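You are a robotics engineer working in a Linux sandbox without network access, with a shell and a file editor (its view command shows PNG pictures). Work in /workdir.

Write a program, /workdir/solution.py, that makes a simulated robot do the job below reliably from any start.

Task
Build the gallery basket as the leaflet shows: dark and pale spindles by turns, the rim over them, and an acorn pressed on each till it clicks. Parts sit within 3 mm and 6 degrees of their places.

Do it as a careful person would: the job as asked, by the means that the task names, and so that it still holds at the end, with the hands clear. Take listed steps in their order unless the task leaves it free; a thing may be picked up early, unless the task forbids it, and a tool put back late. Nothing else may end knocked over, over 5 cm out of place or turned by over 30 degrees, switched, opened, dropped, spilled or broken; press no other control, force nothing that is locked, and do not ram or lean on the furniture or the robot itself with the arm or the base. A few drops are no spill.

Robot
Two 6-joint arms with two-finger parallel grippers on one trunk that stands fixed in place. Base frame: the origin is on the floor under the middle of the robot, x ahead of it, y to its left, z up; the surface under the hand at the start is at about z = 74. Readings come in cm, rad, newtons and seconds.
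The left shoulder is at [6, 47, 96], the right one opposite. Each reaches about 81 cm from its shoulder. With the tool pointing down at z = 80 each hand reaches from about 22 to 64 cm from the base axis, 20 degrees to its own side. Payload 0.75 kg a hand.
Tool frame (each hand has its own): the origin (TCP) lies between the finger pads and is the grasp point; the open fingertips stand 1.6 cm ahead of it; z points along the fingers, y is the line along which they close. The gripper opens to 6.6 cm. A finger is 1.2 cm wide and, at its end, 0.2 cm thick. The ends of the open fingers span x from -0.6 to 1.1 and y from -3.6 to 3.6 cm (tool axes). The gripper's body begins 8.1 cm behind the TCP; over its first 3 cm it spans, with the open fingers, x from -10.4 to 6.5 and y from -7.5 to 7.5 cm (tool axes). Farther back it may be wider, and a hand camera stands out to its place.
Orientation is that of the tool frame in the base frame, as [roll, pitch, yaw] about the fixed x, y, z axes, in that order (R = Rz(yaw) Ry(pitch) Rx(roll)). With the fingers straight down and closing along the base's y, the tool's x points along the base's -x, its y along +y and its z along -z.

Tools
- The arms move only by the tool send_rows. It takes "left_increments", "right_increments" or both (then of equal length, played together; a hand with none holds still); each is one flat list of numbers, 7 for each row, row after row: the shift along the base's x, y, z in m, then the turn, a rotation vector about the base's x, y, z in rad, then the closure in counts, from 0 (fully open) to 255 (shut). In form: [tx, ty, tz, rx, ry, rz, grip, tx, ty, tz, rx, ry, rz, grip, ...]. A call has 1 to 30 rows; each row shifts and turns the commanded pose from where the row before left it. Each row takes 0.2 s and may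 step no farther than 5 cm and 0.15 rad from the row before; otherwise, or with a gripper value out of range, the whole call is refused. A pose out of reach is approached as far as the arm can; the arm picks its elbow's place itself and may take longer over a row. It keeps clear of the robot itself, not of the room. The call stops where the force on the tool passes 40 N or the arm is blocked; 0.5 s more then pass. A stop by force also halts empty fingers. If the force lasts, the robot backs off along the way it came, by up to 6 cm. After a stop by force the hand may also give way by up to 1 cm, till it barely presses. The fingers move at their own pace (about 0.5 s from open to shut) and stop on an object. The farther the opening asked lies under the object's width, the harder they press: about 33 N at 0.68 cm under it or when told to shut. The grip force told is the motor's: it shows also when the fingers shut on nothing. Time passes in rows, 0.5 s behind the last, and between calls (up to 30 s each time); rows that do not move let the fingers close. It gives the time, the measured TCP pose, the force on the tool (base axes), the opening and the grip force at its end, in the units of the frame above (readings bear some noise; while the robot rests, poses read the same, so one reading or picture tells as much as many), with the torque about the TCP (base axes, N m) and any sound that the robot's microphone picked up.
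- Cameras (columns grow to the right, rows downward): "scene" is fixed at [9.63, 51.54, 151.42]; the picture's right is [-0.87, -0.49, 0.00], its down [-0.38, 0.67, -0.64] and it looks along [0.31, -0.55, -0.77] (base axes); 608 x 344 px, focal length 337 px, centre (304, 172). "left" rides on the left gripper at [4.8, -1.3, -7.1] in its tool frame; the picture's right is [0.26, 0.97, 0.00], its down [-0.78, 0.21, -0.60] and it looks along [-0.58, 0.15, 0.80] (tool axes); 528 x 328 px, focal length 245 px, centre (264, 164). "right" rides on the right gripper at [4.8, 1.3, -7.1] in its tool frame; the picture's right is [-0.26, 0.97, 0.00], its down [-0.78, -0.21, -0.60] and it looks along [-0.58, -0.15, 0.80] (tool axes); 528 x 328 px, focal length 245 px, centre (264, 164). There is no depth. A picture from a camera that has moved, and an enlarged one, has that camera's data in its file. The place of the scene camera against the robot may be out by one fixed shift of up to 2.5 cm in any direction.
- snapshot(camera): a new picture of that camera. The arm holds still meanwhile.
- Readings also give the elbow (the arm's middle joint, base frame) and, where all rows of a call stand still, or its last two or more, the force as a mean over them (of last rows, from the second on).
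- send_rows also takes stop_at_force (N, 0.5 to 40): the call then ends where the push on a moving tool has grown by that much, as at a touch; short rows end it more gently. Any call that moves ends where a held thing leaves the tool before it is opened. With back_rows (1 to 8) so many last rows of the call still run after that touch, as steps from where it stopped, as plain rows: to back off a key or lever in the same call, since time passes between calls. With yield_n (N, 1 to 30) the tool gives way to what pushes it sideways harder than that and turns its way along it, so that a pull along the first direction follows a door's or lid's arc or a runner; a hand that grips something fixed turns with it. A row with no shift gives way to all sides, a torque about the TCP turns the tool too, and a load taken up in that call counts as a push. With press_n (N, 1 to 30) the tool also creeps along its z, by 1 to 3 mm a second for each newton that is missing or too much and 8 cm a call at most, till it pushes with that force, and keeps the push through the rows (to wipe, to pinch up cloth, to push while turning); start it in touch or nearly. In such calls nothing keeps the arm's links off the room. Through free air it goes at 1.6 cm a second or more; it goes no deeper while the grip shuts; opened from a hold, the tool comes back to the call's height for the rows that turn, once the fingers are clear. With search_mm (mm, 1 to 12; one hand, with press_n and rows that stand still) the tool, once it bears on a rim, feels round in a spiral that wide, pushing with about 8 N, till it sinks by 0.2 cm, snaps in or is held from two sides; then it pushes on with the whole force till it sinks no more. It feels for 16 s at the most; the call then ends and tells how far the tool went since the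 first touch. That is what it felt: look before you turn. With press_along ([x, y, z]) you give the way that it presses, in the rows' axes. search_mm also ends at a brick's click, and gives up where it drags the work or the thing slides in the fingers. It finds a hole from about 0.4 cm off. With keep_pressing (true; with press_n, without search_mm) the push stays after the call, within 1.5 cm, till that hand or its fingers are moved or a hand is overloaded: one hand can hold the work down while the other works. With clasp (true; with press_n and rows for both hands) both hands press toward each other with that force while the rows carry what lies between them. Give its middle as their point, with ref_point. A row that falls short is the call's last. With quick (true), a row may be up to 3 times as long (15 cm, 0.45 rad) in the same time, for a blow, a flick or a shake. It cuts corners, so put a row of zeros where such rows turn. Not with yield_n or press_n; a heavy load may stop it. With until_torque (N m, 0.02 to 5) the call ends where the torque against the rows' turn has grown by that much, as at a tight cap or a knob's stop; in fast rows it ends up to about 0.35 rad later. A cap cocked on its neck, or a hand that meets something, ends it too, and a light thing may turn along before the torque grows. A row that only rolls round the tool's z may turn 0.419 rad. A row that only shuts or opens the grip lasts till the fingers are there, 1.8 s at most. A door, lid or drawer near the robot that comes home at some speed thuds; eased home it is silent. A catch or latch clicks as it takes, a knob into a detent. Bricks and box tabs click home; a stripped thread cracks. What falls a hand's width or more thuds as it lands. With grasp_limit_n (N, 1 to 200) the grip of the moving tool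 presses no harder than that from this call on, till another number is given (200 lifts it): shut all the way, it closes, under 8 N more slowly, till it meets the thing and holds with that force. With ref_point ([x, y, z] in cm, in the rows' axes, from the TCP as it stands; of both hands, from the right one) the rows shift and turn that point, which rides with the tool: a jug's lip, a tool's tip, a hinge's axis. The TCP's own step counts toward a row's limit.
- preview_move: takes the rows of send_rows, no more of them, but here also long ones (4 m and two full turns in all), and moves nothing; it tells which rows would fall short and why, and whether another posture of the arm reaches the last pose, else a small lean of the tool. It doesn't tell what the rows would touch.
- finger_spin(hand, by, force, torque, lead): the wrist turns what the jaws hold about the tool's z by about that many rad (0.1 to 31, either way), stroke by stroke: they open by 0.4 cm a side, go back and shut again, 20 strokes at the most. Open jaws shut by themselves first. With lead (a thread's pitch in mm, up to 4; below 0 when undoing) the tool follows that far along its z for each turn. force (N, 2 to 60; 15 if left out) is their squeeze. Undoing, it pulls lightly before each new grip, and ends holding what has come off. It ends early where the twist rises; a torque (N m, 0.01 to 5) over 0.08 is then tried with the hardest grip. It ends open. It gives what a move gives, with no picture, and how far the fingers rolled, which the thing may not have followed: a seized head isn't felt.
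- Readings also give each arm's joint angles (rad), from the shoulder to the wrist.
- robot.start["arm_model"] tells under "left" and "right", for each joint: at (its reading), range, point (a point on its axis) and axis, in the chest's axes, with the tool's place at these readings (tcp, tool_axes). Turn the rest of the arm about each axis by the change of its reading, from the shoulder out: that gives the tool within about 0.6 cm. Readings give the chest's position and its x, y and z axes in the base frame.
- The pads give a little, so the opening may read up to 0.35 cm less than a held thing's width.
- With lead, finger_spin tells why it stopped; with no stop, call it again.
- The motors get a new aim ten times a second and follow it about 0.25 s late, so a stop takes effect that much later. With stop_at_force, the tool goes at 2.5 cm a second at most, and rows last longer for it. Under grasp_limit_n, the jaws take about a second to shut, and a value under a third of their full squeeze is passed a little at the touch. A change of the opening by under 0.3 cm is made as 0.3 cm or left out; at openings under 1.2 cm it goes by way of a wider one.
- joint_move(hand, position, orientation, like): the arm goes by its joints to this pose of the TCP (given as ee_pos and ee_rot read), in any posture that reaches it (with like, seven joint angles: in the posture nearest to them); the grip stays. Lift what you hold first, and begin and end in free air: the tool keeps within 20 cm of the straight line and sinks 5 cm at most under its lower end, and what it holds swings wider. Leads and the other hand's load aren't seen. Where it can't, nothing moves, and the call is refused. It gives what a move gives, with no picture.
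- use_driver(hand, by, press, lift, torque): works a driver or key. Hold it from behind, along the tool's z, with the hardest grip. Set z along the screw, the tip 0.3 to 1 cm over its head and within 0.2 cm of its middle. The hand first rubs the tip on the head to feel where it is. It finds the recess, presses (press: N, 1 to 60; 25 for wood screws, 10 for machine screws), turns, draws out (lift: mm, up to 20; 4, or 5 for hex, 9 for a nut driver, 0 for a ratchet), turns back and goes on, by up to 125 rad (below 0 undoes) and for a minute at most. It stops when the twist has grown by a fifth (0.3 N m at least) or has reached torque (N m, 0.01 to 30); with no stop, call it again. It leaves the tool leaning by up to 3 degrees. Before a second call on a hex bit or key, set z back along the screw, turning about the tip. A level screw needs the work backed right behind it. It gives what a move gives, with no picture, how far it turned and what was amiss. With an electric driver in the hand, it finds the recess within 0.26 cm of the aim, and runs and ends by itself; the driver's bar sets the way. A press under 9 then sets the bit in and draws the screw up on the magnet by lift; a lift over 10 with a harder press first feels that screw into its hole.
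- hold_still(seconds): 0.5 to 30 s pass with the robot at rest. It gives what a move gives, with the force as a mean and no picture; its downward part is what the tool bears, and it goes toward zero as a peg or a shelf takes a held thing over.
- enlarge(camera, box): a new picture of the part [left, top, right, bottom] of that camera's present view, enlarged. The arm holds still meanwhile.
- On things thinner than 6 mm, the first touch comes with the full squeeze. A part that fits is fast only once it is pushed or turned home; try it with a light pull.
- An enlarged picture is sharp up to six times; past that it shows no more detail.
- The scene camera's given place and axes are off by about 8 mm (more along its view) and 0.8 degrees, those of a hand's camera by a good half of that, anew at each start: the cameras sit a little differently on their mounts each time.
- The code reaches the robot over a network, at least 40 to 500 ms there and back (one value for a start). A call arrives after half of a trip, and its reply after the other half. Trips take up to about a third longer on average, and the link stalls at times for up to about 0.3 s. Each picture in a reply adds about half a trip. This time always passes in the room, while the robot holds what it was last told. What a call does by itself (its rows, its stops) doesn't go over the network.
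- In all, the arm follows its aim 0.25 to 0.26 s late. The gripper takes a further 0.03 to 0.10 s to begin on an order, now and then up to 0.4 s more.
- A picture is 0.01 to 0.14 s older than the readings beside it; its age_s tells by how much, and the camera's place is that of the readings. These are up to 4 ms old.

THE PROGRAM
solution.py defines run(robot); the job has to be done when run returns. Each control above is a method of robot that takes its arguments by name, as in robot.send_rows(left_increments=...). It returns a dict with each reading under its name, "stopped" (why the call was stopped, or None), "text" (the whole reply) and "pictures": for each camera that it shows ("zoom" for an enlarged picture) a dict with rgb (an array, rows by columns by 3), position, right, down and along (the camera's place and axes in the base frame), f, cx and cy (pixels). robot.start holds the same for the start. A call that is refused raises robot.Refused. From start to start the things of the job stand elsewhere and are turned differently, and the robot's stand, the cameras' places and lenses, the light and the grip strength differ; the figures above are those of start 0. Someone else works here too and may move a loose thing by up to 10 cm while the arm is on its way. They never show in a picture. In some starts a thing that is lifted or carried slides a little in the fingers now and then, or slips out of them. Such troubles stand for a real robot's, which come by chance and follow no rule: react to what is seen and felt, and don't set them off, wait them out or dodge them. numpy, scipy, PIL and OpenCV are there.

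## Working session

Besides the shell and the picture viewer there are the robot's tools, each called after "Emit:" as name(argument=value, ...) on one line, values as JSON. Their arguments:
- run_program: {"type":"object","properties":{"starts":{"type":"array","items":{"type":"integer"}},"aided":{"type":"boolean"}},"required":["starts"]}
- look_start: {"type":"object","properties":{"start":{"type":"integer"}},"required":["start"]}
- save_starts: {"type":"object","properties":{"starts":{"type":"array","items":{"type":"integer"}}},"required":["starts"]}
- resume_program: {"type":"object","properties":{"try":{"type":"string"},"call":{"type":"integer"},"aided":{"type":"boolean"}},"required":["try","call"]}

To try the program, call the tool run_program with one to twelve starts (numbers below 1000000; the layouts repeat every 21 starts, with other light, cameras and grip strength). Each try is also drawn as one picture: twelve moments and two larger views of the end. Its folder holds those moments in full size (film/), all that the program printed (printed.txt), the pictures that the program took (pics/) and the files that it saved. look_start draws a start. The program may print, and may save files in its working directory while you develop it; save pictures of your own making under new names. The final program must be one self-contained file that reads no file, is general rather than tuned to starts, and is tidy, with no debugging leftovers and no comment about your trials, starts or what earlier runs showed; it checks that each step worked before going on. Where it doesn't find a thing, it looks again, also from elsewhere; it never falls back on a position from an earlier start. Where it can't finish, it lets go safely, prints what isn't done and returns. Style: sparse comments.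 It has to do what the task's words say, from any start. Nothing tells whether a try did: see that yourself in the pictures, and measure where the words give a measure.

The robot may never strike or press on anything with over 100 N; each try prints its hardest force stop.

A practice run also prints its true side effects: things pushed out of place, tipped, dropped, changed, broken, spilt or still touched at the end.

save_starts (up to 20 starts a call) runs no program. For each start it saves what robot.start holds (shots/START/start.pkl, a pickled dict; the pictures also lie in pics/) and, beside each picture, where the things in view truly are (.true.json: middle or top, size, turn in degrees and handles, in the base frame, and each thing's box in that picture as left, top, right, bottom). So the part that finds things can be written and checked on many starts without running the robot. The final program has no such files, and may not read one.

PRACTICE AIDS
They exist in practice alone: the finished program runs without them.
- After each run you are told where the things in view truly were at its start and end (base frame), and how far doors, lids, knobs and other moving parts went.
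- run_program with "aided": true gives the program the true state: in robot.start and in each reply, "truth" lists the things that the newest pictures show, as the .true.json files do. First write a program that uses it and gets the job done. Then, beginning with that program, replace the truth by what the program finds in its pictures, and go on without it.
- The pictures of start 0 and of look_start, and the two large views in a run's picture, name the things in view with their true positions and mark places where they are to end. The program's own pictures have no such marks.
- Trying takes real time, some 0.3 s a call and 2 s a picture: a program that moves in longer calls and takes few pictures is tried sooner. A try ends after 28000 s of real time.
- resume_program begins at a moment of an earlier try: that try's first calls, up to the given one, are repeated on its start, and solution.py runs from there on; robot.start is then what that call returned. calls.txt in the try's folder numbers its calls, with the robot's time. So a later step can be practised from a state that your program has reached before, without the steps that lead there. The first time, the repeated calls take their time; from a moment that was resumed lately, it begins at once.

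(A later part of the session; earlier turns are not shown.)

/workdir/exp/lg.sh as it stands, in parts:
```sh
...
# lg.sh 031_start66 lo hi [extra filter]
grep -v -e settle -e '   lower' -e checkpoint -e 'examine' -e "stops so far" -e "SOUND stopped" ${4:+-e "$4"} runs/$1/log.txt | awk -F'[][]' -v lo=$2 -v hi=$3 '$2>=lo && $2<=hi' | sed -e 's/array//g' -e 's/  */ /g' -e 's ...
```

```bash
cd /workdir; python3 exp/pushes.py 031 | head -12;  for d in runs/031_*; do echo "== $d"; grep -v -e settle -e '   lower' $d/log.txt | awk '/on top/{f=1} /checkpoint/{f=0} f' | sed -e 's/  */ /g' -e 's/; the commanded.*//' | grep -v "STOP" | cut -c1-110; done
```

```text
start call top force reach leanR leanT |y.out| dR dT dz FR FT Fz snap
0 8.0 77 mean [53.81  0.05 -0.01  0.06 -0.06  0.02 -0.21  5.27 -0.16 13.56  0.32] sd [0.13 0.05 0.19 4.31 0.4  2.27 0.47]
0 12.0 51 mean [54.48  0.09 -0.01  0.07 -0.11  0.03 -0.34  4.82 -0.17 15.6   0.29] sd [0.08 0.08 0.15 4.94 0.42 2.2  0.46]
0 16.0 31 mean [54.85  0.12 -0.    0.06 -0.14  0.04 -0.41  4.01 -0.31 17.75  0.32] sd [0.08 0.08 0.15 4.67 0.48 3.1  0.47]
1 10.0 22 mean [55.69  0.16 -0.01  0.05 -0.21  0.05 -0.48  3.11 -0.01 13.91  0.5 ] sd [0.18 0.07 0.35 4.14 0.44 2.99 0.5 ]
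1 14.0 8 mean [57.1   0.23 -0.    0.05 -0.13  0.07 -0.46  2.31 -0.13 16.94  0.5 ] sd [0.19 0.1  0.07 3.92 0.64 1.19 0.5 ]
1 18.0 4 mean [55.92  0.19  0.01  0.06 -0.16  0.04 -0.6   1.06 -0.28 18.8   0.75] sd [0.14 0.11 0.07 4.3  0.54 0.5  0.43]
0 52 37 [49.24 -0.07 -0.02  0.05 -0.04  0.02 -0.21  5.53 -0.24 14.    0.38]
52 56 13 [54.01  0.11 -0.    0.06 -0.12  0.02 -0.3   5.34 -0.13 12.98  0.38]
56 60 13 [57.72  0.13  0.    0.07 -0.07  0.02 -0.14  5.51 -0.12 13.23  0.23]
60 80 14 [62.07  0.26  0.01  0.11 -0.06  0.03 -0.2   4.31 -0.04 13.27  0.21]
[[  12.    795.      8.     49.42   -0.02   -0.04   -0.02   -0.14   10.2    11.46    0.  ]
== runs/031_start12
== runs/031_start13
[1398] on top left [-0. -0. -1.] [ 0.23 -0.39 -0.11]
[1399] SOUND heard snap
[1399] push 10 [-0.09 0.13 -0.27] [ 3.92 -3.67 14.38] 1.15
[1470] on top right [-0. -0. -1.] [ 0.08 0.12 -0.14]
[1471] SOUND heard snap
[1471] push 10 [-0.12 -0.18 -0.33] [ 2.5 7.41 17.32] 1.22
[1611] on top right [ 0.21 0.33 -0.92] [ 0.13 0.34 -0.06]
[1612] push 10 [-0.2 -0.18 -0.39] [ 2.41 2.5 13.08] 1.22
[1613] SOUND heard snap
[1613] push 14 [-0.25 -0.27 -0.48] [-1.21 -4.4 14.95] 1.22
== runs/031_start14
== runs/031_start15
== runs/031_start16
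== runs/031_start55
[984] on top right [-0. -0. -1.] [ 0.02 0.15 -0.13]
== runs/031_start57
[695] on top right [ 0. -0. -1.] [ 0.01 0.38 -0.02]
[696] push 10 [-0.14 -0.01 -0.38] [ 0.94 0.52 12.65] 1.27
[697] push 14 [-0.08 0.09 -0.42] [ 2.98 4.09 16.88] 1.3
[698] SOUND heard snap
[698] push 18 [-0.07 -0.09 -0.62] [ 3.35 3.84 19.38] 1.39
[788] on top right [ 0. -0. -1.] [-0.19 -0.22 -0.33]
[789] SOUND heard snap
[789] push 10 [-0.08 -0.09 -0.25] [ 3.1 5.36 17.17] 1.36
[884] on top right [ 0.1 0.17 -0.98] [-0.06 -0.27 -0.43]
[885] SETBACK the right arm did not get through: stopped in row 3 (right hand): the held thing left the tool
[896] on top right [ 0.1 0.17 -0.98] [0. 0.21 0.03]
[897] SOUND heard snap
[897] push 10 [-0.1 -0.04 -0.15] [ 4.63 7.73 19.17] 0.99
[964] on top right [ 0.18 0.22 -0.96] [-0.16 -0.02 -0.09]
[1037] on top right [ 0.2 0.34 -0.92] [ 0.02 -0.25 -0.44]
[1038] push 10 [-0.41 -0.53 -1.52] [0.75 2.37 9.73] 1.03
[1041] SETBACK an acorn did not click
[1054] on top right [ 0.2 0.33 -0.92] [0.18 0.22 0.1 ]
[1055] SETBACK the right arm did not get through: stopped in row 1 (right hand): the held thing left the tool
[1056] SETBACK the right arm did not get through: stopped in row 4 (right hand): the held thing left the tool
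[1179] on top right [ 0.2 0.33 -0.92] [0.33 0.37 0.31]
[1180] push 10 [-0.22 -0.32 -0.62] [ 1.3 2.52 10.82] 1.21
[1183] SETBACK an acorn did not click
[1197] on top right [ 0.2 0.33 -0.92] [ 0.42 0.44 -0. ]
[1198] push 10 [-0.15 -0.26 -0.32] [ 0.06 0.22 12.62] 1.27
[1199] SOUND heard snap
[1199] push 14 [-0.23 -0.36 -0.6 ] [-1.13 -1.72 16.49] 1.36
== runs/031_start58
[1103] on top left [-0. 0. -1.] [-0.13 0.08 -0.19]
[1104] SOUND heard snap
[1104] push 10 [-0.02 0.24 -0.33] [ 5.76 -8.13 17.94] 1.27
== runs/031_start62
[861] on top left [ 0. -0. -1.] [ 0.01 -0.08 0.69]
[862] push 10 [ 0.13 0.17 -0.86] [ 0.67 -1.46 7.2 ] 1.13
[865] SETBACK an acorn did not click
[877] on top left [-0. -0. -1.] [ 0.05 -0.02 0.11]
[878] push 10 [ 0.14 0.07 -0.34] [ 1.07 -2.36 13.09] 1.19
[879] push 14 [ 0.27 -0.01 -0.35] [ 2.96 -5.14 16.98] 1.21
[880] SOUND heard snap
[880] push 18 [ 0.19 0.1 -0.51] [ 2.38 -4.62 18.81] 1.24
[934] on top right [-0. 0. -1.] [ 0.02 0.04 -0.14]
[935] push 10 [-0.18 0.02 -0.27] [-0.36 -1.31 13.21] 1.21
[936] SOUND heard snap
[936] push 14 [-0.2 0.06 -0.44] [ 3.05 5.54 18.5 ] 1.24
[1028] on top left [ 0.01 0. -1. ] [ 0.04 -0.12 -0.27]
[1120] on top right [ 0.06 0.08 -1. ] [-0.18 -0.15 -0.23]
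[1121] SOUND heard snap
[1121] push 10 [-0.14 -0.08 -0.3 ] [ 6.22 6.56 16.11] 1.24
[1501] on top left [ 0.07 -0.08 -0.99] [ 0.12 -0.18 -0.03]
[1502] SOUND heard snap
[1502] push 10 [-0.24 0.34 -0.44] [ 1.5 -1.4 15.25] 1.26
== runs/031_start66
== runs/031_start67
[767] on top left [ 0. 0. -1.] [ 0.14 -0.23 -0.12]
[768] SOUND heard snap
[768] push 10 [-0.07 0.14 -0.43] [-0.51 1.62 13.91] 1.27
[919] on top left [ 0. 0. -1.] [-0.02 0. -0.18]
[920] SOUND heard snap
[920] push 10 [ 0.02 -0.01 -0.38] [ 1.56 -3.16 17.81] 1.27
== runs/031_start72
[943] on top right [ 0.05 0.08 -1. ] [-0.11 -0.27 -0.24]
[944] SOUND heard snap
[944] push 10 [-0.08 -0.15 -0.32] [ 4.12 7.18 16.36] 1.27
[1115] on top right [ 0.15 0.25 -0.96] [0.48 0.35 0.02]
[1116] push 10 [-0. -0.1 -0.37] [ 2.02 3.75 14.05] 1.21
[1117] push 14 [ 0.01 -0.18 -0.46] [-0.42 0.32 16.23] 1.27
[1118] push 18 [-0.03 -0.2 -0.56] [-0.76 -0.49 19.01] 1.33
[1121] SETBACK an acorn did not click
[1133] on top right [ 0.15 0.25 -0.96] [ 0.03 0.22 -0.11]
[1134] push 10 [ 0.01 -0.09 -0.27] [-1.85 -2.86 11.95] 1.2
[1135] SOUND heard snap
[1135] push 14 [-0.01 -0.05 -0.42] [ 2.5 5.95 18.97] 1.22
[1264] on top right [ 0.24 0.41 -0.88] [0.16 0.18 0. ]
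[1265] push 10 [-0.19 -0.27 -0.53] [-3.81 -5.32 12.56] 1.23
[1266] push 14 [-0.14 -0.16 -0.54] [ 0.57 0.98 16.55] 1.23
[1267] SOUND heard snap
[1267] push 18 [-0.19 -0.3 -0.71] [-2.91 -4.19 18.02] 1.27
[1373] on top right [ 0.31 0.36 -0.88] [0.07 0.27 0.07]
[1374] SOUND heard snap
[1374] push 10 [-0.38 -0.51 -1.43] [1.14 1.8 9.54] 1.0
```

```bash
cd /workdir && wc -l src/*.py && cat build.sh && cat src/30_arm.py
```

```text
  163 src/10_geometry.py
  361 src/20_vision.py
  311 src/30_arm.py
  126 src/35_room.py
  297 src/40_hands.py
  474 src/50_job.py
 1732 total
#!/bin/sh
cd /workdir; cat src/*.py exp/dev.py "$@" | grep -v '#final' > solution.py; python3 -c "import ast;ast.parse(open('solution.py').read())"; python3 -m pyflakes solution.py 2>/dev/null | head


OPEN = 6.6
PLATFORM_FRONT, PLATFORM_TOP = 17.0, 83.0

# Doubt about an arm's errors: joint zeros, sag of four joints, base shift, camera shift and camera turn.
ERROR_SPREAD = np.r_[0.03, 0.02, 0.02, 0.03, 0.03, 0.05, 0.005, 0.005, 0.006, 0.006, 0.1, 0.1, 0.3,
                     0.4, 0.4, 0.9, 0.007, 0.007, 0.007]
JOINT_PLAY = np.array([0.004, 0.014, 0.01, 0.003, 0.005, 0.003])
JOINT_STIFFNESS = np.array([4300, 26000, 22000, 1000, 3700, 1000])  # N cm per rad


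def hand_points(opening):
    """Points on the hand's hull in the tool frame."""
    points = []
    for z in np.arange(1.6, -6.7, -0.8):
        x0, x1, y0, y1 = (np.interp(-z, -FINGER[:, 0], FINGER[:, k]) for k in (1, 2, 3, 4))
        points += [(x, side * (opening / 2 + y), z) for x in np.linspace(x0, x1, 3) for y in (y0, y1) for side in (1, -1)]
    points += [(x, y, z) for x in (-2.5, 0, 2.5) for y in np.linspace(-7.6, 7.6, 11) for z in (-8, -11)]
    points += [(x, y, z) for x, z in ((4.2, -8), (5.6, -7.1), (6.6, -8.5)) for y in (-3, -1, 1, 3)]
    points += [(x, y, z) for x, z in ((-4.5, -11), (-6.5, -10.8), (-8.7, -9.5), (-10.8, -11.8)) for y in (-4, -2, 0, 2, 4)]
    return np.vstack([points] + [circle(4.0, z, 10) for z in (-14, -18, -22)])


OPEN_HAND = hand_points(OPEN)


def closure(width):
    return int(round(255 * np.clip(1 - width / OPEN, 0, 1)))


class Arm:
    """One arm. Poses given to it are true poses; it corrects them for its estimated errors."""

    def __init__(self, robot, side):
        self.robot, self.side, self.reply = robot, side, robot.start
        self.sign = 1 if side == "left" else -1
        self.chain = Chain(robot.start, side)
        self.base = self.chain.shoulder
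        self.mount = inv(read_pose(robot.start, side)) @ camera_pose(robot.start["pictures"][side])
        self.lens = robot.start["pictures"][side]
        self.errors = np.zeros(len(ERROR_SPREAD))
        self.q = self.chain.ik(read_pose(robot.start, side), np.zeros(6))
        self.aim, self.slack, self.grip, self.casts = self.q.copy(), JOINT_PLAY / 2, 0, []
        self.load, self.hold, self.width, self.parked = None, None, 0.0, False
        self.clicks = self.knocks = 0

    def sag(self, q):
        T, axes, points = self.chain.fk(q, True)
        lever = (axes * np.cross(T[:3, 3] - 10 * T[:3, 2] - points, -UP)).sum(1)
        return lever[1:5] / (50, 30, 10, 10)

    def bent(self, q):
        return self.errors[:6] + np.r_[0, self.errors[6:10] * self.sag(q), 0]

    def tool(self, q=None):
        q = self.q if q is None else q
        return shifted(self.chain.fk(q + self.bent(q)), self.errors[10:13])

    def tip(self):
        return apply(self.tool(), TIP)

    def burden(self):
        return apply(self.hold, self.load.hull()) if self.load else None

    def true_mount(self):
        return self.mount @ pose(self.errors[13:16], rot(self.errors[16:19]))

    def camera(self, q):
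        """The camera's pose and how it changes with the errors."""
        tool = self.tool(q)
        T = tool @ self.true_mount()
        J = self.chain.jacobian(q + self.bent(q), T[:3, 3] - self.errors[10:13])
        return T, np.hstack([J, J[:, 1:5] * self.sag(q), np.eye(6)[:, :3], np.kron(np.eye(2), (tool @ self.mount)[:3, :3])])

    def solve(self, T, near=None):
        q = self.chain.ik(shifted(T, -self.errors[10:13]), self.q if near is None else near)
        return q - self.bent(q)

    def posture(self, T):
        return self.solve(T, np.zeros(6))

    def comfort(self, T):
        """Positive where a pose is within easy reach and off the robot's platform."""
        q = self.posture(T)
        hull = apply(self.chain.fk(q), OPEN_HAND)
        off = np.maximum(hull[:, 0] - PLATFORM_FRONT, hull[:, 2] - PLATFORM_TOP).min()
        return min(self.chain.comfort(q), 0.12 * (off - 1.3))

    def outward(self, p):
        return heading(np.asarray(p)[:2] - self.base[:2])

    @property
    def opening(self):
        return self.reply[self.side + "_grip_width"]

    @property
    def force(self):
        return np.array(self.reply.get(self.side + "_mean force", self.reply[self.side + "_wrist_force"]))

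    def play(self, aims, rest=0, **options):
        """Sends the command through these postures."""
        rows, before = [], self.chain.fk(self.aim)
        for aim in aims:
            after = self.chain.fk(aim)
            d = between(before, after)
            n = int(max(np.linalg.norm(d[:3]) / 4.9, np.linalg.norm(d[3:]) / 0.149)) + 1
            rows += [[*(d[:3] / (100 * n)), *(d[3:] / n), self.grip]] * n
            before = after
        rows += [[0] * 6 + [self.grip]] * rest
        goal = aims[-1] if len(aims) else self.aim
        for first in range(0, len(rows), 30):
            increments = [float(v) for row in rows[first:first + 30] for v in row]
            self.reply = self.robot.send_rows(**{self.side + "_increments": increments}, **options)
            heard = str(self.reply.get("heard"))
            self.clicks += heard.count("snap") + heard.count("click") - heard.count("pop")
            self.knocks += "force" in str(self.reply["stopped"])
            short = any("out of reach" in key for key in self.reply)
            if self.reply["stopped"] or short:
                break
        q = self.chain.ik(read_pose(self.reply, self.side), self.q if self.reply["stopped"] else goal)
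        if self.reply["stopped"] or short:
            goal = q + (self.aim - self.q) * short
        self.slack = np.clip(self.slack - (goal - self.aim) + (q - self.q), 0, self.play_band(q))
        self.q, self.aim, self.parked = q, goal.copy(), False
        if self.reply["stopped"] or short:
            raise Trouble("the %s arm did not get through: %s" % (self.side, self.reply["stopped"] or "out of reach"))

    def play_band(self, q):
        """How far each joint's command can reverse before friction lets the joint follow."""
        return JOINT_PLAY + np.eye(6)[1] * 0.022 * self.sag(q)[0]

    def follow(self, postures, **options):
        """Moves through postures, carrying the present lag along and taking up the joints' play."""
        start, slack, last, aims = self.q, self.slack, self.q, []
        for q in postures:
            moved = abs(q - last) > JOINT_PLAY / 4
            slack, last = np.where(moved, (q < last) * self.play_band(q), slack), np.where(moved, q, last)
            aims.append(self.aim + self.slack + q - start - slack)
            aims[-1][2] = max(aims[-1][2], 0.05)
        self.play(aims, **options)
        self.slack = np.where(np.ptp([start] + postures, axis=0) > 0.15, slack, self.slack)

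    def line(self, T, pace=3.0, **options):
        here = self.tool()
        d = between(here, T)
        n = int(max(np.linalg.norm(d[:3]) / pace, np.linalg.norm(d[3:]) / 0.12)) + 1
        postures = [self.q]
        for k in range(n):
            postures.append(self.solve(nudge(here, d * (k + 1) / n), postures[-1]))
        self.follow(postures[1:], **options)

    def rise(self, height, pace=3.0):
        self.line(shifted(self.tool(), UP * height), pace)

    def swing(self, q, **options):
        """Moves by the joints, easing in and out."""
        path = [self.chain.fk(self.q + (q - self.q) * u) for u in np.linspace(0, 1, 9)]
        steps = abs(np.array([between(a, b) for a, b in zip(path, path[1:])]))
        n = int(1.25 * 8 * max(np.linalg.norm(steps[:, :3], axis=1).max() / 4.5,
                               np.linalg.norm(steps[:, 3:], axis=1).max() / 0.14)) + 1
        speed = np.minimum(np.minimum(np.arange(n) + 0.7, n - np.arange(n) - 0.3), 2.0)
        self.follow([self.q + (q - self.q) * u for u in np.cumsum(speed) / speed.sum()], **options)

    def creep(self, twist, point, **options):
        """A small step of a point that rides with the tool, if need be without reversing the shoulder."""
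        J = self.chain.jacobian(self.q + self.bent(self.q), apply(self.tool(), point) - self.errors[10:13])
        step = np.linalg.solve(J, twist)
        if abs(step[1]) < 0.014 and abs(self.slack[1] - (step[1] < 0) * self.play_band(self.q)[1]) > 0.01:
            step = np.linalg.lstsq(J * (1, 0, 1, 1, 1, 1), twist, rcond=None)[0]
        self.follow([self.q + step], **options)

    def settle(self, T, point=TIP, within=0.1, height=0.2, lean=0.025, tries=6):
        """Creeps onto a pose until a point that rides with the tool is in place."""
        for attempt in range(tries + 1):
            shift, turn = apply(T, point) - apply(self.tool(), point), between(self.tool(), T)[3:]
            level, upright = abs(shift[2]) < height, np.linalg.norm(turn) < lean
            good = np.hypot(*shift[:2]) < within and level and upright
            log('    settle', -shift, turn)
            if good or attempt == tries:
                return good
            if np.linalg.norm(shift) > 4:
                raise Trouble("the %s hand did not get to its place" % self.side)
            self.creep(np.r_[shift * (0.8, 0.8, 0.9 * (not level)), turn * (0.3 if upright else 0.9)], point)

    def lower(self, T, point, give=0.5):
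        """Goes straight down in short steps to a pose's height or until blocked; returns the height left."""
        goal, lag, lead = apply(T, point)[2], 0.0, self.aim - self.q
        left = apply(self.tool(), point)[2] - goal
        while left > 0.08 and lag < give:
            aim = max(left - min(0.45, give + 0.1 - lag), -0.1)
            self.creep(np.r_[0, 0, aim - left, 0, 0, 0], point, rest=1)
            left = apply(self.tool(), point)[2] - goal
            lag = max(lag + left - aim, 0)
            log('   lower', apply(self.tool(), point) - apply(T, point), 'lag %.2f' % lag, 'F', self.force)
        if lag > 0.25:
            self.play([self.q + lead])
        return left

    def push(self, force):
        """The change of the joints' command that presses the fingertips with this force."""
        return force @ self.chain.jacobian(self.q, self.tip())[:3] / JOINT_STIFFNESS

    def press(self, forces, then=None):
        """Presses down with these forces in turn, till something clicks or gives way; may then open to a width."""
        before, start, clicks = self.aim, self.tip(), self.clicks
        taut, out, back = before + self.slack * (0, 0.8, 0.8, 0, 0, 0), toward(self.outward(start)), 0.0
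        # A hand that sinks is drawn toward the shoulder, so the push leans away from it.
        way = 0.11 * out + self.tool()[:3, 2] * (0.35, 0.35, 0) - UP
        for force in forces:
            self.play([taut + self.push(force * way + 4 * back * out)], rest=2)
            log('  push', force, self.tip() - start, self.force, self.opening)
            back += (start - self.tip()) @ out
            if self.clicks != clicks or gap(self.tip(), start) > 0.55 or start[2] - self.tip()[2] > 0.55:
                break
        self.grip = closure(then) if then else self.grip
        self.play([before])

    def wiggle(self, force, radius):
        """Circles a little under a light push, by the two joints that have the least play."""
        before = self.aim
        swing = JOINT_PLAY[[0, 4]] / 2 + radius / np.array([gap(self.tip(), self.base), self.chain.hand + 5])
        turns = np.arange(12) * np.pi / 3
        self.play([before + self.push(-force * UP) + (swing[0] * np.cos(a), 0, 0, 0, -swing[1] * np.sin(a), 0) for a in turns] + [before])

    def fingers(self, width):
        self.grip = closure(width)
        self.play([], rest=1)

    def look(self, around=None, margin=0.6):
        """A picture from the hand, enlarged to frame the given points."""
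        box = None
        if around is not None:
            C = apply(inv(self.tool() @ self.true_mount()), around)
            size = np.array(self.lens["rgb"].shape[1::-1], float)
            uv = (self.lens["cx"], self.lens["cy"]) + self.lens["f"] * C[:, :2] / np.maximum(C[:, 2:], 1)
            scale = self.lens["f"] / max(C[:, 2].mean(), 1)
            low, high = np.clip(uv.min(0) - margin * scale, 0, size), np.clip(uv.max(0) + margin * scale, 0, size)
            half = size / 2 * max(((high - low) / size).max(), scale / 45, 0.2)
            middle = np.clip((low + high) / 2, half, size - half)
            if half[0] < 0.45 * size[0]:
                box = [int(round(v)) for v in (*(middle - half), *(middle + half))]
        if box:
            picture = self.robot.enlarge(camera=self.side, box=box)["pictures"]["zoom"]
        else:
            picture = self.robot.snapshot(camera=self.side)["pictures"][self.side]
        view = View(picture, self.tool() @ self.true_mount(), self.tool(), self.opening)
        if not box:
            tone = tones(view.rgb[::4, ::4]).reshape(-1, 3)
            table = tone[likeness("table", tone) > 0.9]
            if len(table) > 1000:
                self.casts.append(np.median(table, 0) - TABLE_TONE)
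        view.arm, view.q, view.cast = self, self.q, np.median(self.casts or [np.zeros(3)], 0)
        return view

    def viewpoint(self, target, R, distance, high=0.25):
        """The tool pose with these axes that shows the target above the fingertips."""
        mount = self.true_mount()
        return pose(target - R @ (mount[:3, 3] + distance * unit(mount[:3, 2] - high * mount[:3, 1])), R)


class Calibration:
    """Estimates both arms' errors from sightings of the dish and the rim on the table."""

    def __init__(self, arms):
        self.arms, self.sightings, self.places, self.cost = arms, [], [], 0.0

    def add(self, view, fit, place=None):
        """Takes in a sighting of a known place, else of a new one; returns that place."""
        turn = np.kron(np.eye(2), view.T[:3, :3].T)
        doubt = turn @ fit.doubt @ turn.T + np.diag([0.03] * 3 + [0.002] * 3) ** 2
        seen = (view.arm, view.q, inv(view.T) @ fit.T, np.linalg.cholesky(np.linalg.inv(doubt)).T)
        errors, places = [arm.errors for arm in self.arms], self.places
        for where in ([] if place is None else [place]) + [len(places)]:
            self.places = places + [np.r_[fit.T[:2, 3], heading(fit.T[:3, 0])]] * (where == len(places))
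            cost = self.solve(self.sightings + [seen + (where,)])
            if cost < self.cost + 45:
                self.sightings.append(seen + (where,))
                self.cost = cost
                return where
            for arm, old in zip(self.arms, errors):
                arm.errors = old
        self.places = places
        return place

    def solve(self, sightings):
        n = len(ERROR_SPREAD)
        for _ in range(4):
            size = 2 * n + 3 * len(self.places)
            rows = [np.eye(size)[:2 * n] / np.tile(ERROR_SPREAD, 2)[:, None]]
            misses = [-arm.errors / ERROR_SPREAD for arm in self.arms]
            for arm, q, relative, weight, place in sightings:
                camera, J = arm.camera(q)
                seen, (x, y, yaw) = camera @ relative, self.places[place]
                yaw = heading(seen[:3, 0]) + wrap(yaw - heading(seen[:3, 0]), np.pi / 4)
                J[:3] += np.cross(J[3:].T, seen[:3, 3] - camera[:3, 3]).T
                row, first = np.zeros((6, size)), n * self.arms.index(arm)
                row[:, first:first + n] = J
                row[[0, 1, 5], 2 * n + 3 * place + np.arange(3)] = -1
                weight = weight @ np.kron(np.eye(2), camera[:3, :3].T)
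                rows.append(weight @ row)
                misses.append(weight @ between(seen, on_table(x, y, yaw)))
            A, b = np.vstack(rows), np.concatenate(misses)
            step = np.linalg.solve(A.T @ A + 1e-9 * np.eye(size), A.T @ b)
            for k, arm in enumerate(self.arms):
                arm.errors = arm.errors + step[k * n:(k + 1) * n]
            self.places = [place + d for place, d in zip(self.places, step[2 * n:].reshape(-1, 3))]
        return ((A @ step - b) ** 2).sum()

    def where(self, place):
        return on_table(*self.places[place])
```

```bash
cd /workdir && cat src/35_room.py src/40_hands.py
```

```text
def posts_at(P, radius, height):
    """Obstacles are upright cylinders: x, y, radius and top."""
    P = np.atleast_2d(P)
    return np.c_[P[:, :2], np.full(len(P), radius), np.broadcast_to(TABLE + height, len(P))]


def clearances(points, posts, most=5.0):
    """Each point's distance from the nearest post."""
    flat = points.reshape(-1, 3)
    low, high, span = flat.min(0) - most, flat.max(0) + most, posts[:, 2:3]
    posts = posts[((posts[:, :2] + span > low[:2]) & (posts[:, :2] - span < high[:2])).all(1) & (posts[:, 3] > low[2])]
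    beside = np.hypot(points[..., :1] - posts[:, 0], points[..., 1:2] - posts[:, 1]) - posts[:, 2]
    over = points[..., 2:] - posts[:, 3]
    return np.where(np.minimum(beside, over) > 0, np.hypot(beside, over), np.maximum(beside, over)).min(-1, initial=most)


def pinch(point, R, depth):
    """The tool pose that has the point between its pads, this far behind the fingertips."""
    return tip_pose(point + R[:, 2] * depth, R)


def spins(n):
    return [pose(R=rot(UP * k * 2 * np.pi / n)) for k in range(n)]


class Part:
    """A part of the basket; its frame has the origin at its foot and z along its axis."""

    def __init__(self, kind, T):
        self.kind, self.T, self.seat, self.snags, self.lost = kind, T, None, 0, False
        self.profile = {"acorn": ACORN, "dish": DISH, "rim": RIM}.get(kind, SPINDLE)
        self.length, self.radius = self.profile[:, 1].max(), self.profile[:, 0].max()
        self.round, self.tenon = kind in ("dish", "rim"), (TENON + 0.1) * (self.profile is SPINDLE)
        self.spins, self.holes, self.failed = spins(8 if self.round else 36), list(range(8)), []

    @property
    def upright(self):
        return self.T[2, 2] > 0.9

    @property
    def middle(self):
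        return apply(self.T, UP * self.length * 0.42)

    def hull(self):
        if self.round:
            return circle(self.radius, 0.0, 32)
        return np.linspace(0, self.length, int(self.length) + 2)[:, None] * UP

    def posts(self):
        if self.round:
            ring = apply(self.T, circle(self.radius - 1.25, self.length, 32))
            ring = posts_at(ring, 1.3, ring[:, 2] - TABLE)
            return np.vstack([ring, posts_at(self.T[:3, 3], 7.0, DISH_FLOOR)]) if self.kind == "dish" else ring
        P = apply(self.T, self.hull())
        if self.kind != "acorn" and self.upright:
            return np.vstack([posts_at(P[5], 0.85, P[0, 2] + COLLAR - TABLE), posts_at(P[-1], 0.4, P[-1, 2] - TABLE)])
        return posts_at(P, 0.95, P[:, 2] - TABLE + 0.9 * (not self.upright))

    def grips(self, rough=False):
        """Tool poses in the part's frame, each with the width between the fingers; rough ones take an acorn askew."""
        if self.round:
            wall = toward(np.pi / 8) * HOLE_CIRCLE + UP * 0.6
            return [(pinch(wall, hand_axes(np.pi / 8 + side, 0), 0.35), RIM_OUT - RIM_IN) for side in (np.pi / 2, -np.pi / 2)]
        height, width = (0.8, 1.88) if self.kind == "acorn" else (8.5, 0.78)
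        if self.upright:
            return [(pinch(UP * height, hand_axes(0, lean), 0.47 - 0.3 * abs(lean) if self.kind == "acorn" else 0.8), width)
                    for lean in np.arange(-0.2, 0.71, 0.1)]
        grips = [(pinch(UP * height, hand_axes(0, side * (np.pi / 2 - lean)), 0.3 if abs(lean) > 0.5 else 0.5), width)
                 for side in (1, -1) for lean in (0.9, 0.8, 0.7, 0.5, 0.25, 0, -0.25, -0.5, -0.7, -0.85)]
        if self.kind == "acorn":
            grips += [(pinch(UP * 1.21, np.array([side * Y, side * UP, X]).T, 0.4), self.length) for side in (1, -1)]
            grips += [(pinch(UP, rot(X * skew) @ hand_axes(0, side * np.pi / 2 + lean), 0.3), 2.05)
                      for skew in (-0.7, -0.35, 0.35, 0.7) for side in (1, -1) for lean in (-0.8, -0.7, 0.7, 0.8) if rough]
        return grips

    def edges(self, eye, step, low=-1.0, high=99.0):
        if self.round:
            return round_model(self.kind, self.holes if self.seat is None else ())(eye, step)
        P, N = outline(self.profile, eye, step)
        keep = (P[:, 2] > low) & (P[:, 2] < high)
        return [(P[keep], N[keep], self.kind)]

    def fit(self, views, T, spread, reach, pivot=None, axes=np.eye(3), **span):
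        """Fits the part from the guess T, turning it about a point of its own."""
        pivot = UP * self.length * 0.42 if pivot is None else pivot
        fit = Fit(views, lambda eye, step: [(P - pivot, N, kind) for P, N, kind in self.edges(eye + pivot, step, **span)],
                  T @ pose(pivot), spread, reach, axes)
        fit.T = fit.T @ pose(-pivot)
        return fit

    def rest_fit(self, view, T, shift):
        """Fits the part where it stands or lies at rest."""
        if self.round:
            level = pose(T[:3, 3], rot(UP * heading(T[:3, 0])))
            return self.fit([view], level, [shift, shift, 0.2, 0.01, 0.01, 0.05], shift)
        if T[2, 2] > 0.9:
            return self.fit([view], T, [shift, shift, 0.1, 0.02, 0.02, 1e-3], shift, low=self.tenon - 0.05)
        across = unit(np.cross(UP, T[:3, 2]))
        return self.fit([view], T, [shift, shift, 0.15, 1e-3, 0.05, 0.25], shift,
                        axes=np.array([T[:3, 2], across, np.cross(T[:3, 2], across)]).T)


class Room:
    """The table's edges and what stands on it besides the parts of the basket."""

    def __init__(self, views, racks, parts):
        grid = table_grid(1.0)
        x, y = grid[..., 0], grid[..., 1]
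        free = np.max([view.sees(grid, margin=0.3) * view.colour("table", grid) for view in views], 0) > 0.8
        self.front, self.left = x[free.mean(1) > 0.4].min(), y[:, free.mean(0) > 0.4].max()
        table = (x > self.front) & (y < self.left)
        height, known = np.zeros(x.shape), clearances(grid, np.vstack([part.posts() for part in parts])) < 1.5
        for rack in racks:
            along = unit(rack[-1] - rack[0])
            offset = abs((grid - rack.mean(0)) @ np.array([along, np.cross(UP, along)]).T) - (9.6, 2.2)
            height[offset.max(-1) < 0] = RACK_TOP
            known |= offset.max(-1) < 1.7
        other = ndimage.binary_opening(table & ~free & ~known, np.ones((2, 2)))
        # Leaflets are tent cards that lean back from their lower edge.
        paper = ndimage.binary_opening(other & (consensus(views, "paper", grid) > 0.4), np.ones((2, 5)))
        foot = np.where(ndimage.binary_propagation(paper, mask=ndimage.binary_opening(other, np.ones((4, 4)))), x, 99).min(0)
        tent = (x >= foot) * np.minimum(1.75 * (x - ndimage.minimum_filter1d(foot, 7) + 1), 27)
        height = np.maximum(height, np.where(tent > 0, tent, other * (1 + 3 * ndimage.distance_transform_edt(other))))
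        self.posts = posts_at(grid[height > 0], 0.7, height[height > 0])


BOLD = 0.4  # The share of the usual safety margins that is kept where there is no other way.
ASIDE = (0, 0.5, -0.5)  # Repeated looks at a thing come from these sides in turn.


class Bench:
    """What is known about the table, and how to look at, take and put down parts on it."""

    def __init__(self, robot):
        self.arms = self.left, self.right = Arm(robot, "left"), Arm(robot, "right")
        self.room, self.parts, self.astray = None, [], None

    @property
    def free(self):
        return [arm for arm in self.arms if not arm.load]

    def lose(self, part, message):
        """Strikes a part off the map, so that it will be looked for."""
        part.lost, part.seat = True, part.seat if part.round else None
        if not part.round:
            self.parts.remove(part)
            self.astray = part.kind
        for arm in self.arms:
            if arm.load is part:
                arm.load = None
        raise Trouble(message % part.kind)

    def posts(self, *without):
        return np.vstack([self.room.posts] + [part.posts() for part in self.parts if part not in without])

    def leeway(self, T, posts, opening, load=None, care=1.0):
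        """Room to spare round a hand at this pose; the farther from the fingertips, the more is kept back."""
        points = hand_points(opening)
        kept = np.clip(0.15 + 0.12 * (TIP[2] - points[:, 2]), 0, 1.1)
        if load is not None:
            points, kept = np.vstack([points, load]), np.r_[kept, np.full(len(load), 0.9)]
        points = apply(T, points)
        platform = np.maximum(points[:, 0] - PLATFORM_FRONT, points[:, 2] - PLATFORM_TOP)
        return (np.min([clearances(points, posts), platform, points[:, 2] - TABLE + 0.45 * care * (kept < 0.3)], 0)
                - kept * care).min()

    def travel(self, arm, T, **options):
        """Goes to a pose by the joints, as high over things as is needed."""
        for other in self.arms:
            if other is not arm and not other.parked:
                self.park(other)
        self.cross(arm, T, **options)

    def cross(self, arm, T, **options):
        start, goal, up = arm.q, arm.posture(T), np.zeros(6)
        if self.room:
            posts, load = self.posts(arm.load), arm.burden()
            ends = [self.leeway(arm.tool(q), posts, arm.opening, load) for q in (start, goal)]
            shares = np.linspace(0, 1, 17)[1:-1]
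            wanted = np.minimum(1.8, np.minimum(ends[0] + 12 * shares, ends[1] + 12 * (1 - shares)) - 0.3)
            while up[1] > -0.5 and not all(
                    self.leeway(arm.tool(start + up + (goal - start) * u), posts, arm.opening, load) > least
                    for u, least in zip(shares, wanted)):
                up[1] -= 0.04
        if up[1]:
            arm.swing(start + up)
            arm.swing(goal + up)
        arm.swing(goal, **options)

    def park(self, arm):
        self.cross(arm, pose(arm.base * (1, 1, 0) + (27, 0, TABLE + 35), hand_axes(0, 0)))
        arm.parked = True

    def lookout(self, arm, target, distance, turn=0.0, tilt=-0.3, roll=0.0, lowest=16):
        """A pose near the one asked for from which the arm sees the target."""
        posts = self.posts(arm.load) if self.room else None
        for k in range(25):
            R = hand_axes(arm.outward(target) + turn * 0.97 ** k, tilt + 0.05 * k) @ rot(UP * roll)
            for more in range(0, 20, 2):
                T = arm.viewpoint(target, R, distance + more, 0.2)
                if T[2, 3] > TABLE + lowest and (posts is None or self.leeway(T, posts, OPEN, arm.burden()) > 2):
                    if arm.comfort(T) > 0.24:
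                        return T
                    break
        return None

    def peer(self, target, distance, lowest=6, aside=0.0):
        """Brings the nearer hand's camera to look at a point, with nothing in between if it can."""
        posts, found = self.posts(), []
        for arm in self.free:
            for turn in (0, 0.6, -0.6, 1.2, -1.2):
                T = self.lookout(arm, target, distance, turn + aside, lowest=lowest) if gap(target, arm.base) < 78 else None
                if T is not None:
                    ray = unit((T @ arm.true_mount())[:3, 3] - target)
                    hidden = clearances(target + ray * np.arange(4, 16)[:, None], posts).min() < 1.2
                    found.append((2 * hidden + 0.01 * gap(target, arm.base) + 0.1 * abs(turn) - ray[2], arm, T))
                    if not hidden:
                        break
        if not found:
            raise Trouble("a part lies out of reach")
        _, arm, T = min(found, key=lambda option: option[0])
        if arm.grip:
            arm.fingers(OPEN)
        self.travel(arm, T, rest=1)
        return arm

    def refit(self, part, view, shift):
        """Updates a resting part from a close picture."""
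        fit = part.rest_fit(view, part.T, shift)
        log('  refit', part.kind, between(part.T, fit.T), 'share %.2f n %d' % (fit.share, fit.count))
        if fit.share < 0.5 or fit.count < 25:
            self.lose(part, "the %s part is not where it was")
        part.T = fit.T

    def examine(self, part):
        """Looks at an acorn or a fallen spindle from close by and finds how it lies."""
        arm = self.peer(part.middle, 19, aside=ASIDE[part.snags // 2 % 3])
        view = arm.look(apply(part.T, part.hull()), 3.0)
        patch = part.middle + np.dstack([*np.mgrid[-2.5:2.6:0.1, -2.5:2.6:0.1], np.zeros((51, 51))])
        blobs = peaks(ndimage.gaussian_filter(view.colour(part.kind, patch), 6), patch, 2.0, 0.35)
        if not blobs:
            self.lose(part, "the %s part is not where it was")
        if part.kind == "acorn":
            middle = min(blobs, key=lambda blob: gap(blob[0], part.middle))[0]
            guesses = [pose(middle - UP * 0.94)] + [lying(middle, yaw, 1.0, droop) for droop in (0, 0.25)
                                                    for yaw in np.arange(0, 6.28, np.pi / 6)]
        else:
            middle, yaw = apply(part.T, UP * part.length / 2), heading(part.T[:3, 2])
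            guesses = [lying(middle + toward(yaw) * slide, yaw + turn, part.length / 2)
                       for turn in (0, np.pi) for slide in np.arange(-1.5, 1.6, 0.5)]
        fits = [part.rest_fit(view, T, 0.4) for T in guesses]
        log('  examine', np.array([fit.share for fit in fits]))
        part.T = max(fits, key=lambda fit: fit.share + 0.3 * min(fit.T[2, 2], 0)).T
        self.refit(part, view, 0.4)

    def easiest(self, arm, T, grip, spins, posts, opening, care=1.0):
        """The cost and the tool pose of the easiest turn about its axis to grip a part that is at T."""
        options = []
        for spin in spins:
            tool = T @ spin @ grip
            if tool[2, 2] < -0.55 and abs(tool[2, 1]) < 0.4:
                q, comfort = arm.posture(tool), min(arm.comfort(tool), arm.comfort(shifted(tool, UP * 3)))
                if comfort > 0.08 * (care - 1):
                    options.append((1 + tool[2, 2] + 6 * tool[2, 1] ** 2 + 0.04 * abs(q[5]) + 0.1 * abs(q[3])
                                    + 1.5 * max(0.25 - comfort, 0) + 0.3 * max(0.9 - q[2], 0), tool))
        best = (np.inf, None)
        for cost, tool in sorted(options, key=lambda option: option[0]):
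            if cost > best[0]:
                break
            leeway = self.leeway(tool, posts, opening, care=care)
            if leeway > 0 and cost + max(0.5 - leeway, 0) < best[0]:
                best = (cost + max(0.5 - leeway, 0), tool)
        return best

    def plan(self, part, goals, care=1.0):
        """The easiest way to take a part to one of the poses that goals(arm) gives: arm, grip, width and goal."""
        posts, takes, best = self.posts(part), [], (np.inf, None)
        for arm in self.free:
            if gap(part.T[:3, 3], arm.base) < 80:
                for grip, width in part.grips(care < 1):
                    cost, tool = self.easiest(arm, part.T, grip, part.spins, posts, width + 1.4, care)
                    if tool is not None:
                        cost += sum(hand is arm and way @ tool[:3, 2] > 0.99 for hand, way in part.failed)
                        takes.append((cost, arm, tool, width))
        known = {}
        for cost, arm, tool, width in sorted(takes, key=lambda take: take[0]):
            if cost > best[0]:
                break
            grip = inv(part.T) @ tool
            for goal in known.get(arm) or known.setdefault(arm, goals(arm)):
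                more = self.easiest(arm, goal, grip, part.spins, posts, width + 1.4, care)[0]
                if cost + more < best[0]:
                    best = (cost + more, (arm, grip, width, goal))
                if more < np.inf:
                    break
        log('plan', part.kind, part.T[:3, 3], part.T[:3, 2], 'cost %.2f' % best[0], best[1] and (best[1][0].side, (part.T @ best[1][1])[:3, 2], best[1][3][:3, 3]))
        return best[1]

    def take(self, arm, part, grip, width):
        """Picks a part up, looking at it twice on the way."""
        def at(distance):
            T = part.T @ grip
            tips = apply(T, hand_points(width + 1.4))[:, 2].min() - TABLE
            return shifted(T, unit(UP - T[:3, 2]) * distance + UP * max(0.08 - tips, 0))

        def check(shift):
            self.refit(part, arm.look(apply(part.T, part.hull()), 1.5), shift)
            if arm.comfort(at(0)) < -0.1:
                raise Trouble("a part lies out of reach")

        over = 2.0 if part.round or part.kind == "acorn" else 2.5
        part.failed.append((arm, at(0)[:3, 2]))
        arm.fingers(min(width + 3.0, OPEN))
        self.travel(arm, at(over + 2.5), rest=1)
        check(0.8)
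        for _ in range(3):
            arm.line(at(over + 0.2), 1.0)
            arm.settle(at(over), within=0.25, height=0.4, lean=0.04)
            check(0.3)
            arm.fingers(width + 1.4)
            arm.line(at(0.8), 0.7)
            arm.settle(at(0.5), within=0.2, height=0.3, tries=2)
            arm.settle(at(0.03), within=0.15, height=0.13, tries=5)
            log('  at grip', between(at(0), arm.tool()))
            arm.grip = 255
            arm.play([], rest=4)
            log('  gripped', arm.opening, between(at(0), arm.tool()))
            if -0.4 < arm.opening - width < 0.15:
                break
            arm.fingers(width + 1.4)
        else:
            raise Trouble("the fingers did not close on the part as expected")
        arm.load, arm.hold, arm.width, part.failed = part, inv(arm.tool()) @ part.T, arm.opening, []
        arm.hold[1, 3] -= apply(arm.hold @ grip, TIP)[1]
        arm.rise(3.5, 0.6)

    def check_grip(self, arm):
        if arm.opening < 0.6 * arm.width - 0.1:
            self.lose(arm.load, "the %s part slipped out of the fingers")

    def feel(self, arm):
        """Finds how the part sits in the fingers now."""
        part = arm.load
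        self.check_grip(arm)
        T, axes = arm.tool() @ arm.hold, arm.tool()[:3, :3]
        pivot = apply(inv(arm.hold), TIP - UP * 0.5)
        view = arm.look(None if part.round else apply(T, part.hull()), 2.0)
        fits = []
        for turn in (0, 0.1, -0.1, 0.22, -0.22, 0.36, -0.36, 0.55, -0.55):
            guess = nudge(T @ pose(pivot), np.r_[0, 0, 0, axes[:, 1] * turn]) @ pose(-pivot)
            fits.append(part.fit([view], guess, [0.2, 0.1, 0.2, 0.04, 0.1, 0.03], 0.6, pivot, axes))
            if fits[-1].share > 0.75:
                break
        fit = max(fits, key=lambda fit: fit.share - 0.3 * np.linalg.norm(fit.T[:3, 2] - T[:3, 2]))
        log('  in hand', between(arm.hold, inv(arm.tool()) @ fit.T), 'shares', np.array([fit.share for fit in fits]), fit.count)
        if fit.share < (0.35 if part.round else 0.5):
            raise Trouble("the part in the fingers is not to be seen")
        arm.hold = inv(arm.tool()) @ fit.T

    def holding_at(self, arm, goal):
        """The tool pose nearest to the present one that has the held part at the goal, whatever its turn."""
        T = arm.tool() @ arm.hold
        R = turn_onto(T[:3, 2], goal[:3, 2]) @ T[:3, :3]
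        if arm.load.round:
            R = rot(UP * wrap(heading(goal[:3, 0]) - heading(R[:, 0]), np.pi / 4)) @ R
        return pose(goal[:3, 3], R) @ inv(arm.hold)

    def carry(self, arm, goals, height):
        """Brings the held part to this height over the first goal that suits the grip; returns that goal, if any."""
        self.check_grip(arm)
        part, posts = arm.load, self.posts(arm.load)
        for care in (1.0, BOLD):
            for goal in goals:
                tool = self.easiest(arm, goal, inv(arm.hold), part.spins, posts, arm.width + 0.8, care)[1]
                if tool is not None:
                    self.travel(arm, shifted(tool, UP * height), rest=1)
                    self.check_grip(arm)
                    return goal
        return None

    def release(self, arm, T):
        part, arm.load = arm.load, None
        part.T = T
        arm.fingers(arm.width + 1.3)
        arm.rise(3.5, 0.7)

    def set_down(self, arm, goals):
        """Sets the held part down in the first of these poses that suits the grip; tells whether one did."""
        goal = self.carry(arm, goals, 2.5)
        if goal is not None:
            T = self.holding_at(arm, goal)
            arm.line(shifted(T, UP * 0.8), 0.7)
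            arm.settle(shifted(T, UP * 0.6), within=0.3, tries=2)
            arm.lower(shifted(T, UP * 0.03), arm.hold[:3, 3], 0.3)
            self.release(arm, arm.tool() @ arm.hold)
        return goal is not None

    def enter(self, arm, aim, mouth):
        """Starts the held part into its place, which aim() finds; mouth is the height at which it first can touch."""
        clicks = arm.clicks
        for attempt in range(6):
            goal = aim()
            self.feel(arm)
            T, foot = self.holding_at(arm, goal), arm.hold[:3, 3]
            if arm.comfort(T) < -0.12:
                raise Trouble("the part cannot be put in its place as it is held")
            inside = shifted(T, UP * (mouth - 0.6))
            arm.line(shifted(T, UP * (mouth + 0.9)), 0.7)
            arm.settle(shifted(T, UP * (mouth + 0.4)), foot, within=0.09)
            log('  hover', apply(arm.tool(), foot) - goal[:3, 3] - UP * mouth)
            left = arm.lower(inside, foot, 0.4)
            if left > 0.2:
                arm.wiggle(3, 0.2)
                log('   lower', apply(arm.tool(), foot) - apply(inside, foot), 'wiggled')
                left = arm.lower(inside, foot, 0.3)
            if left < 0.2 or arm.clicks > clicks:
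                log('  entered', attempt)
                return T, goal
            log('  missed')
            arm.rise(2.4, 0.7)
        raise Trouble("the part would not go into its place")
```

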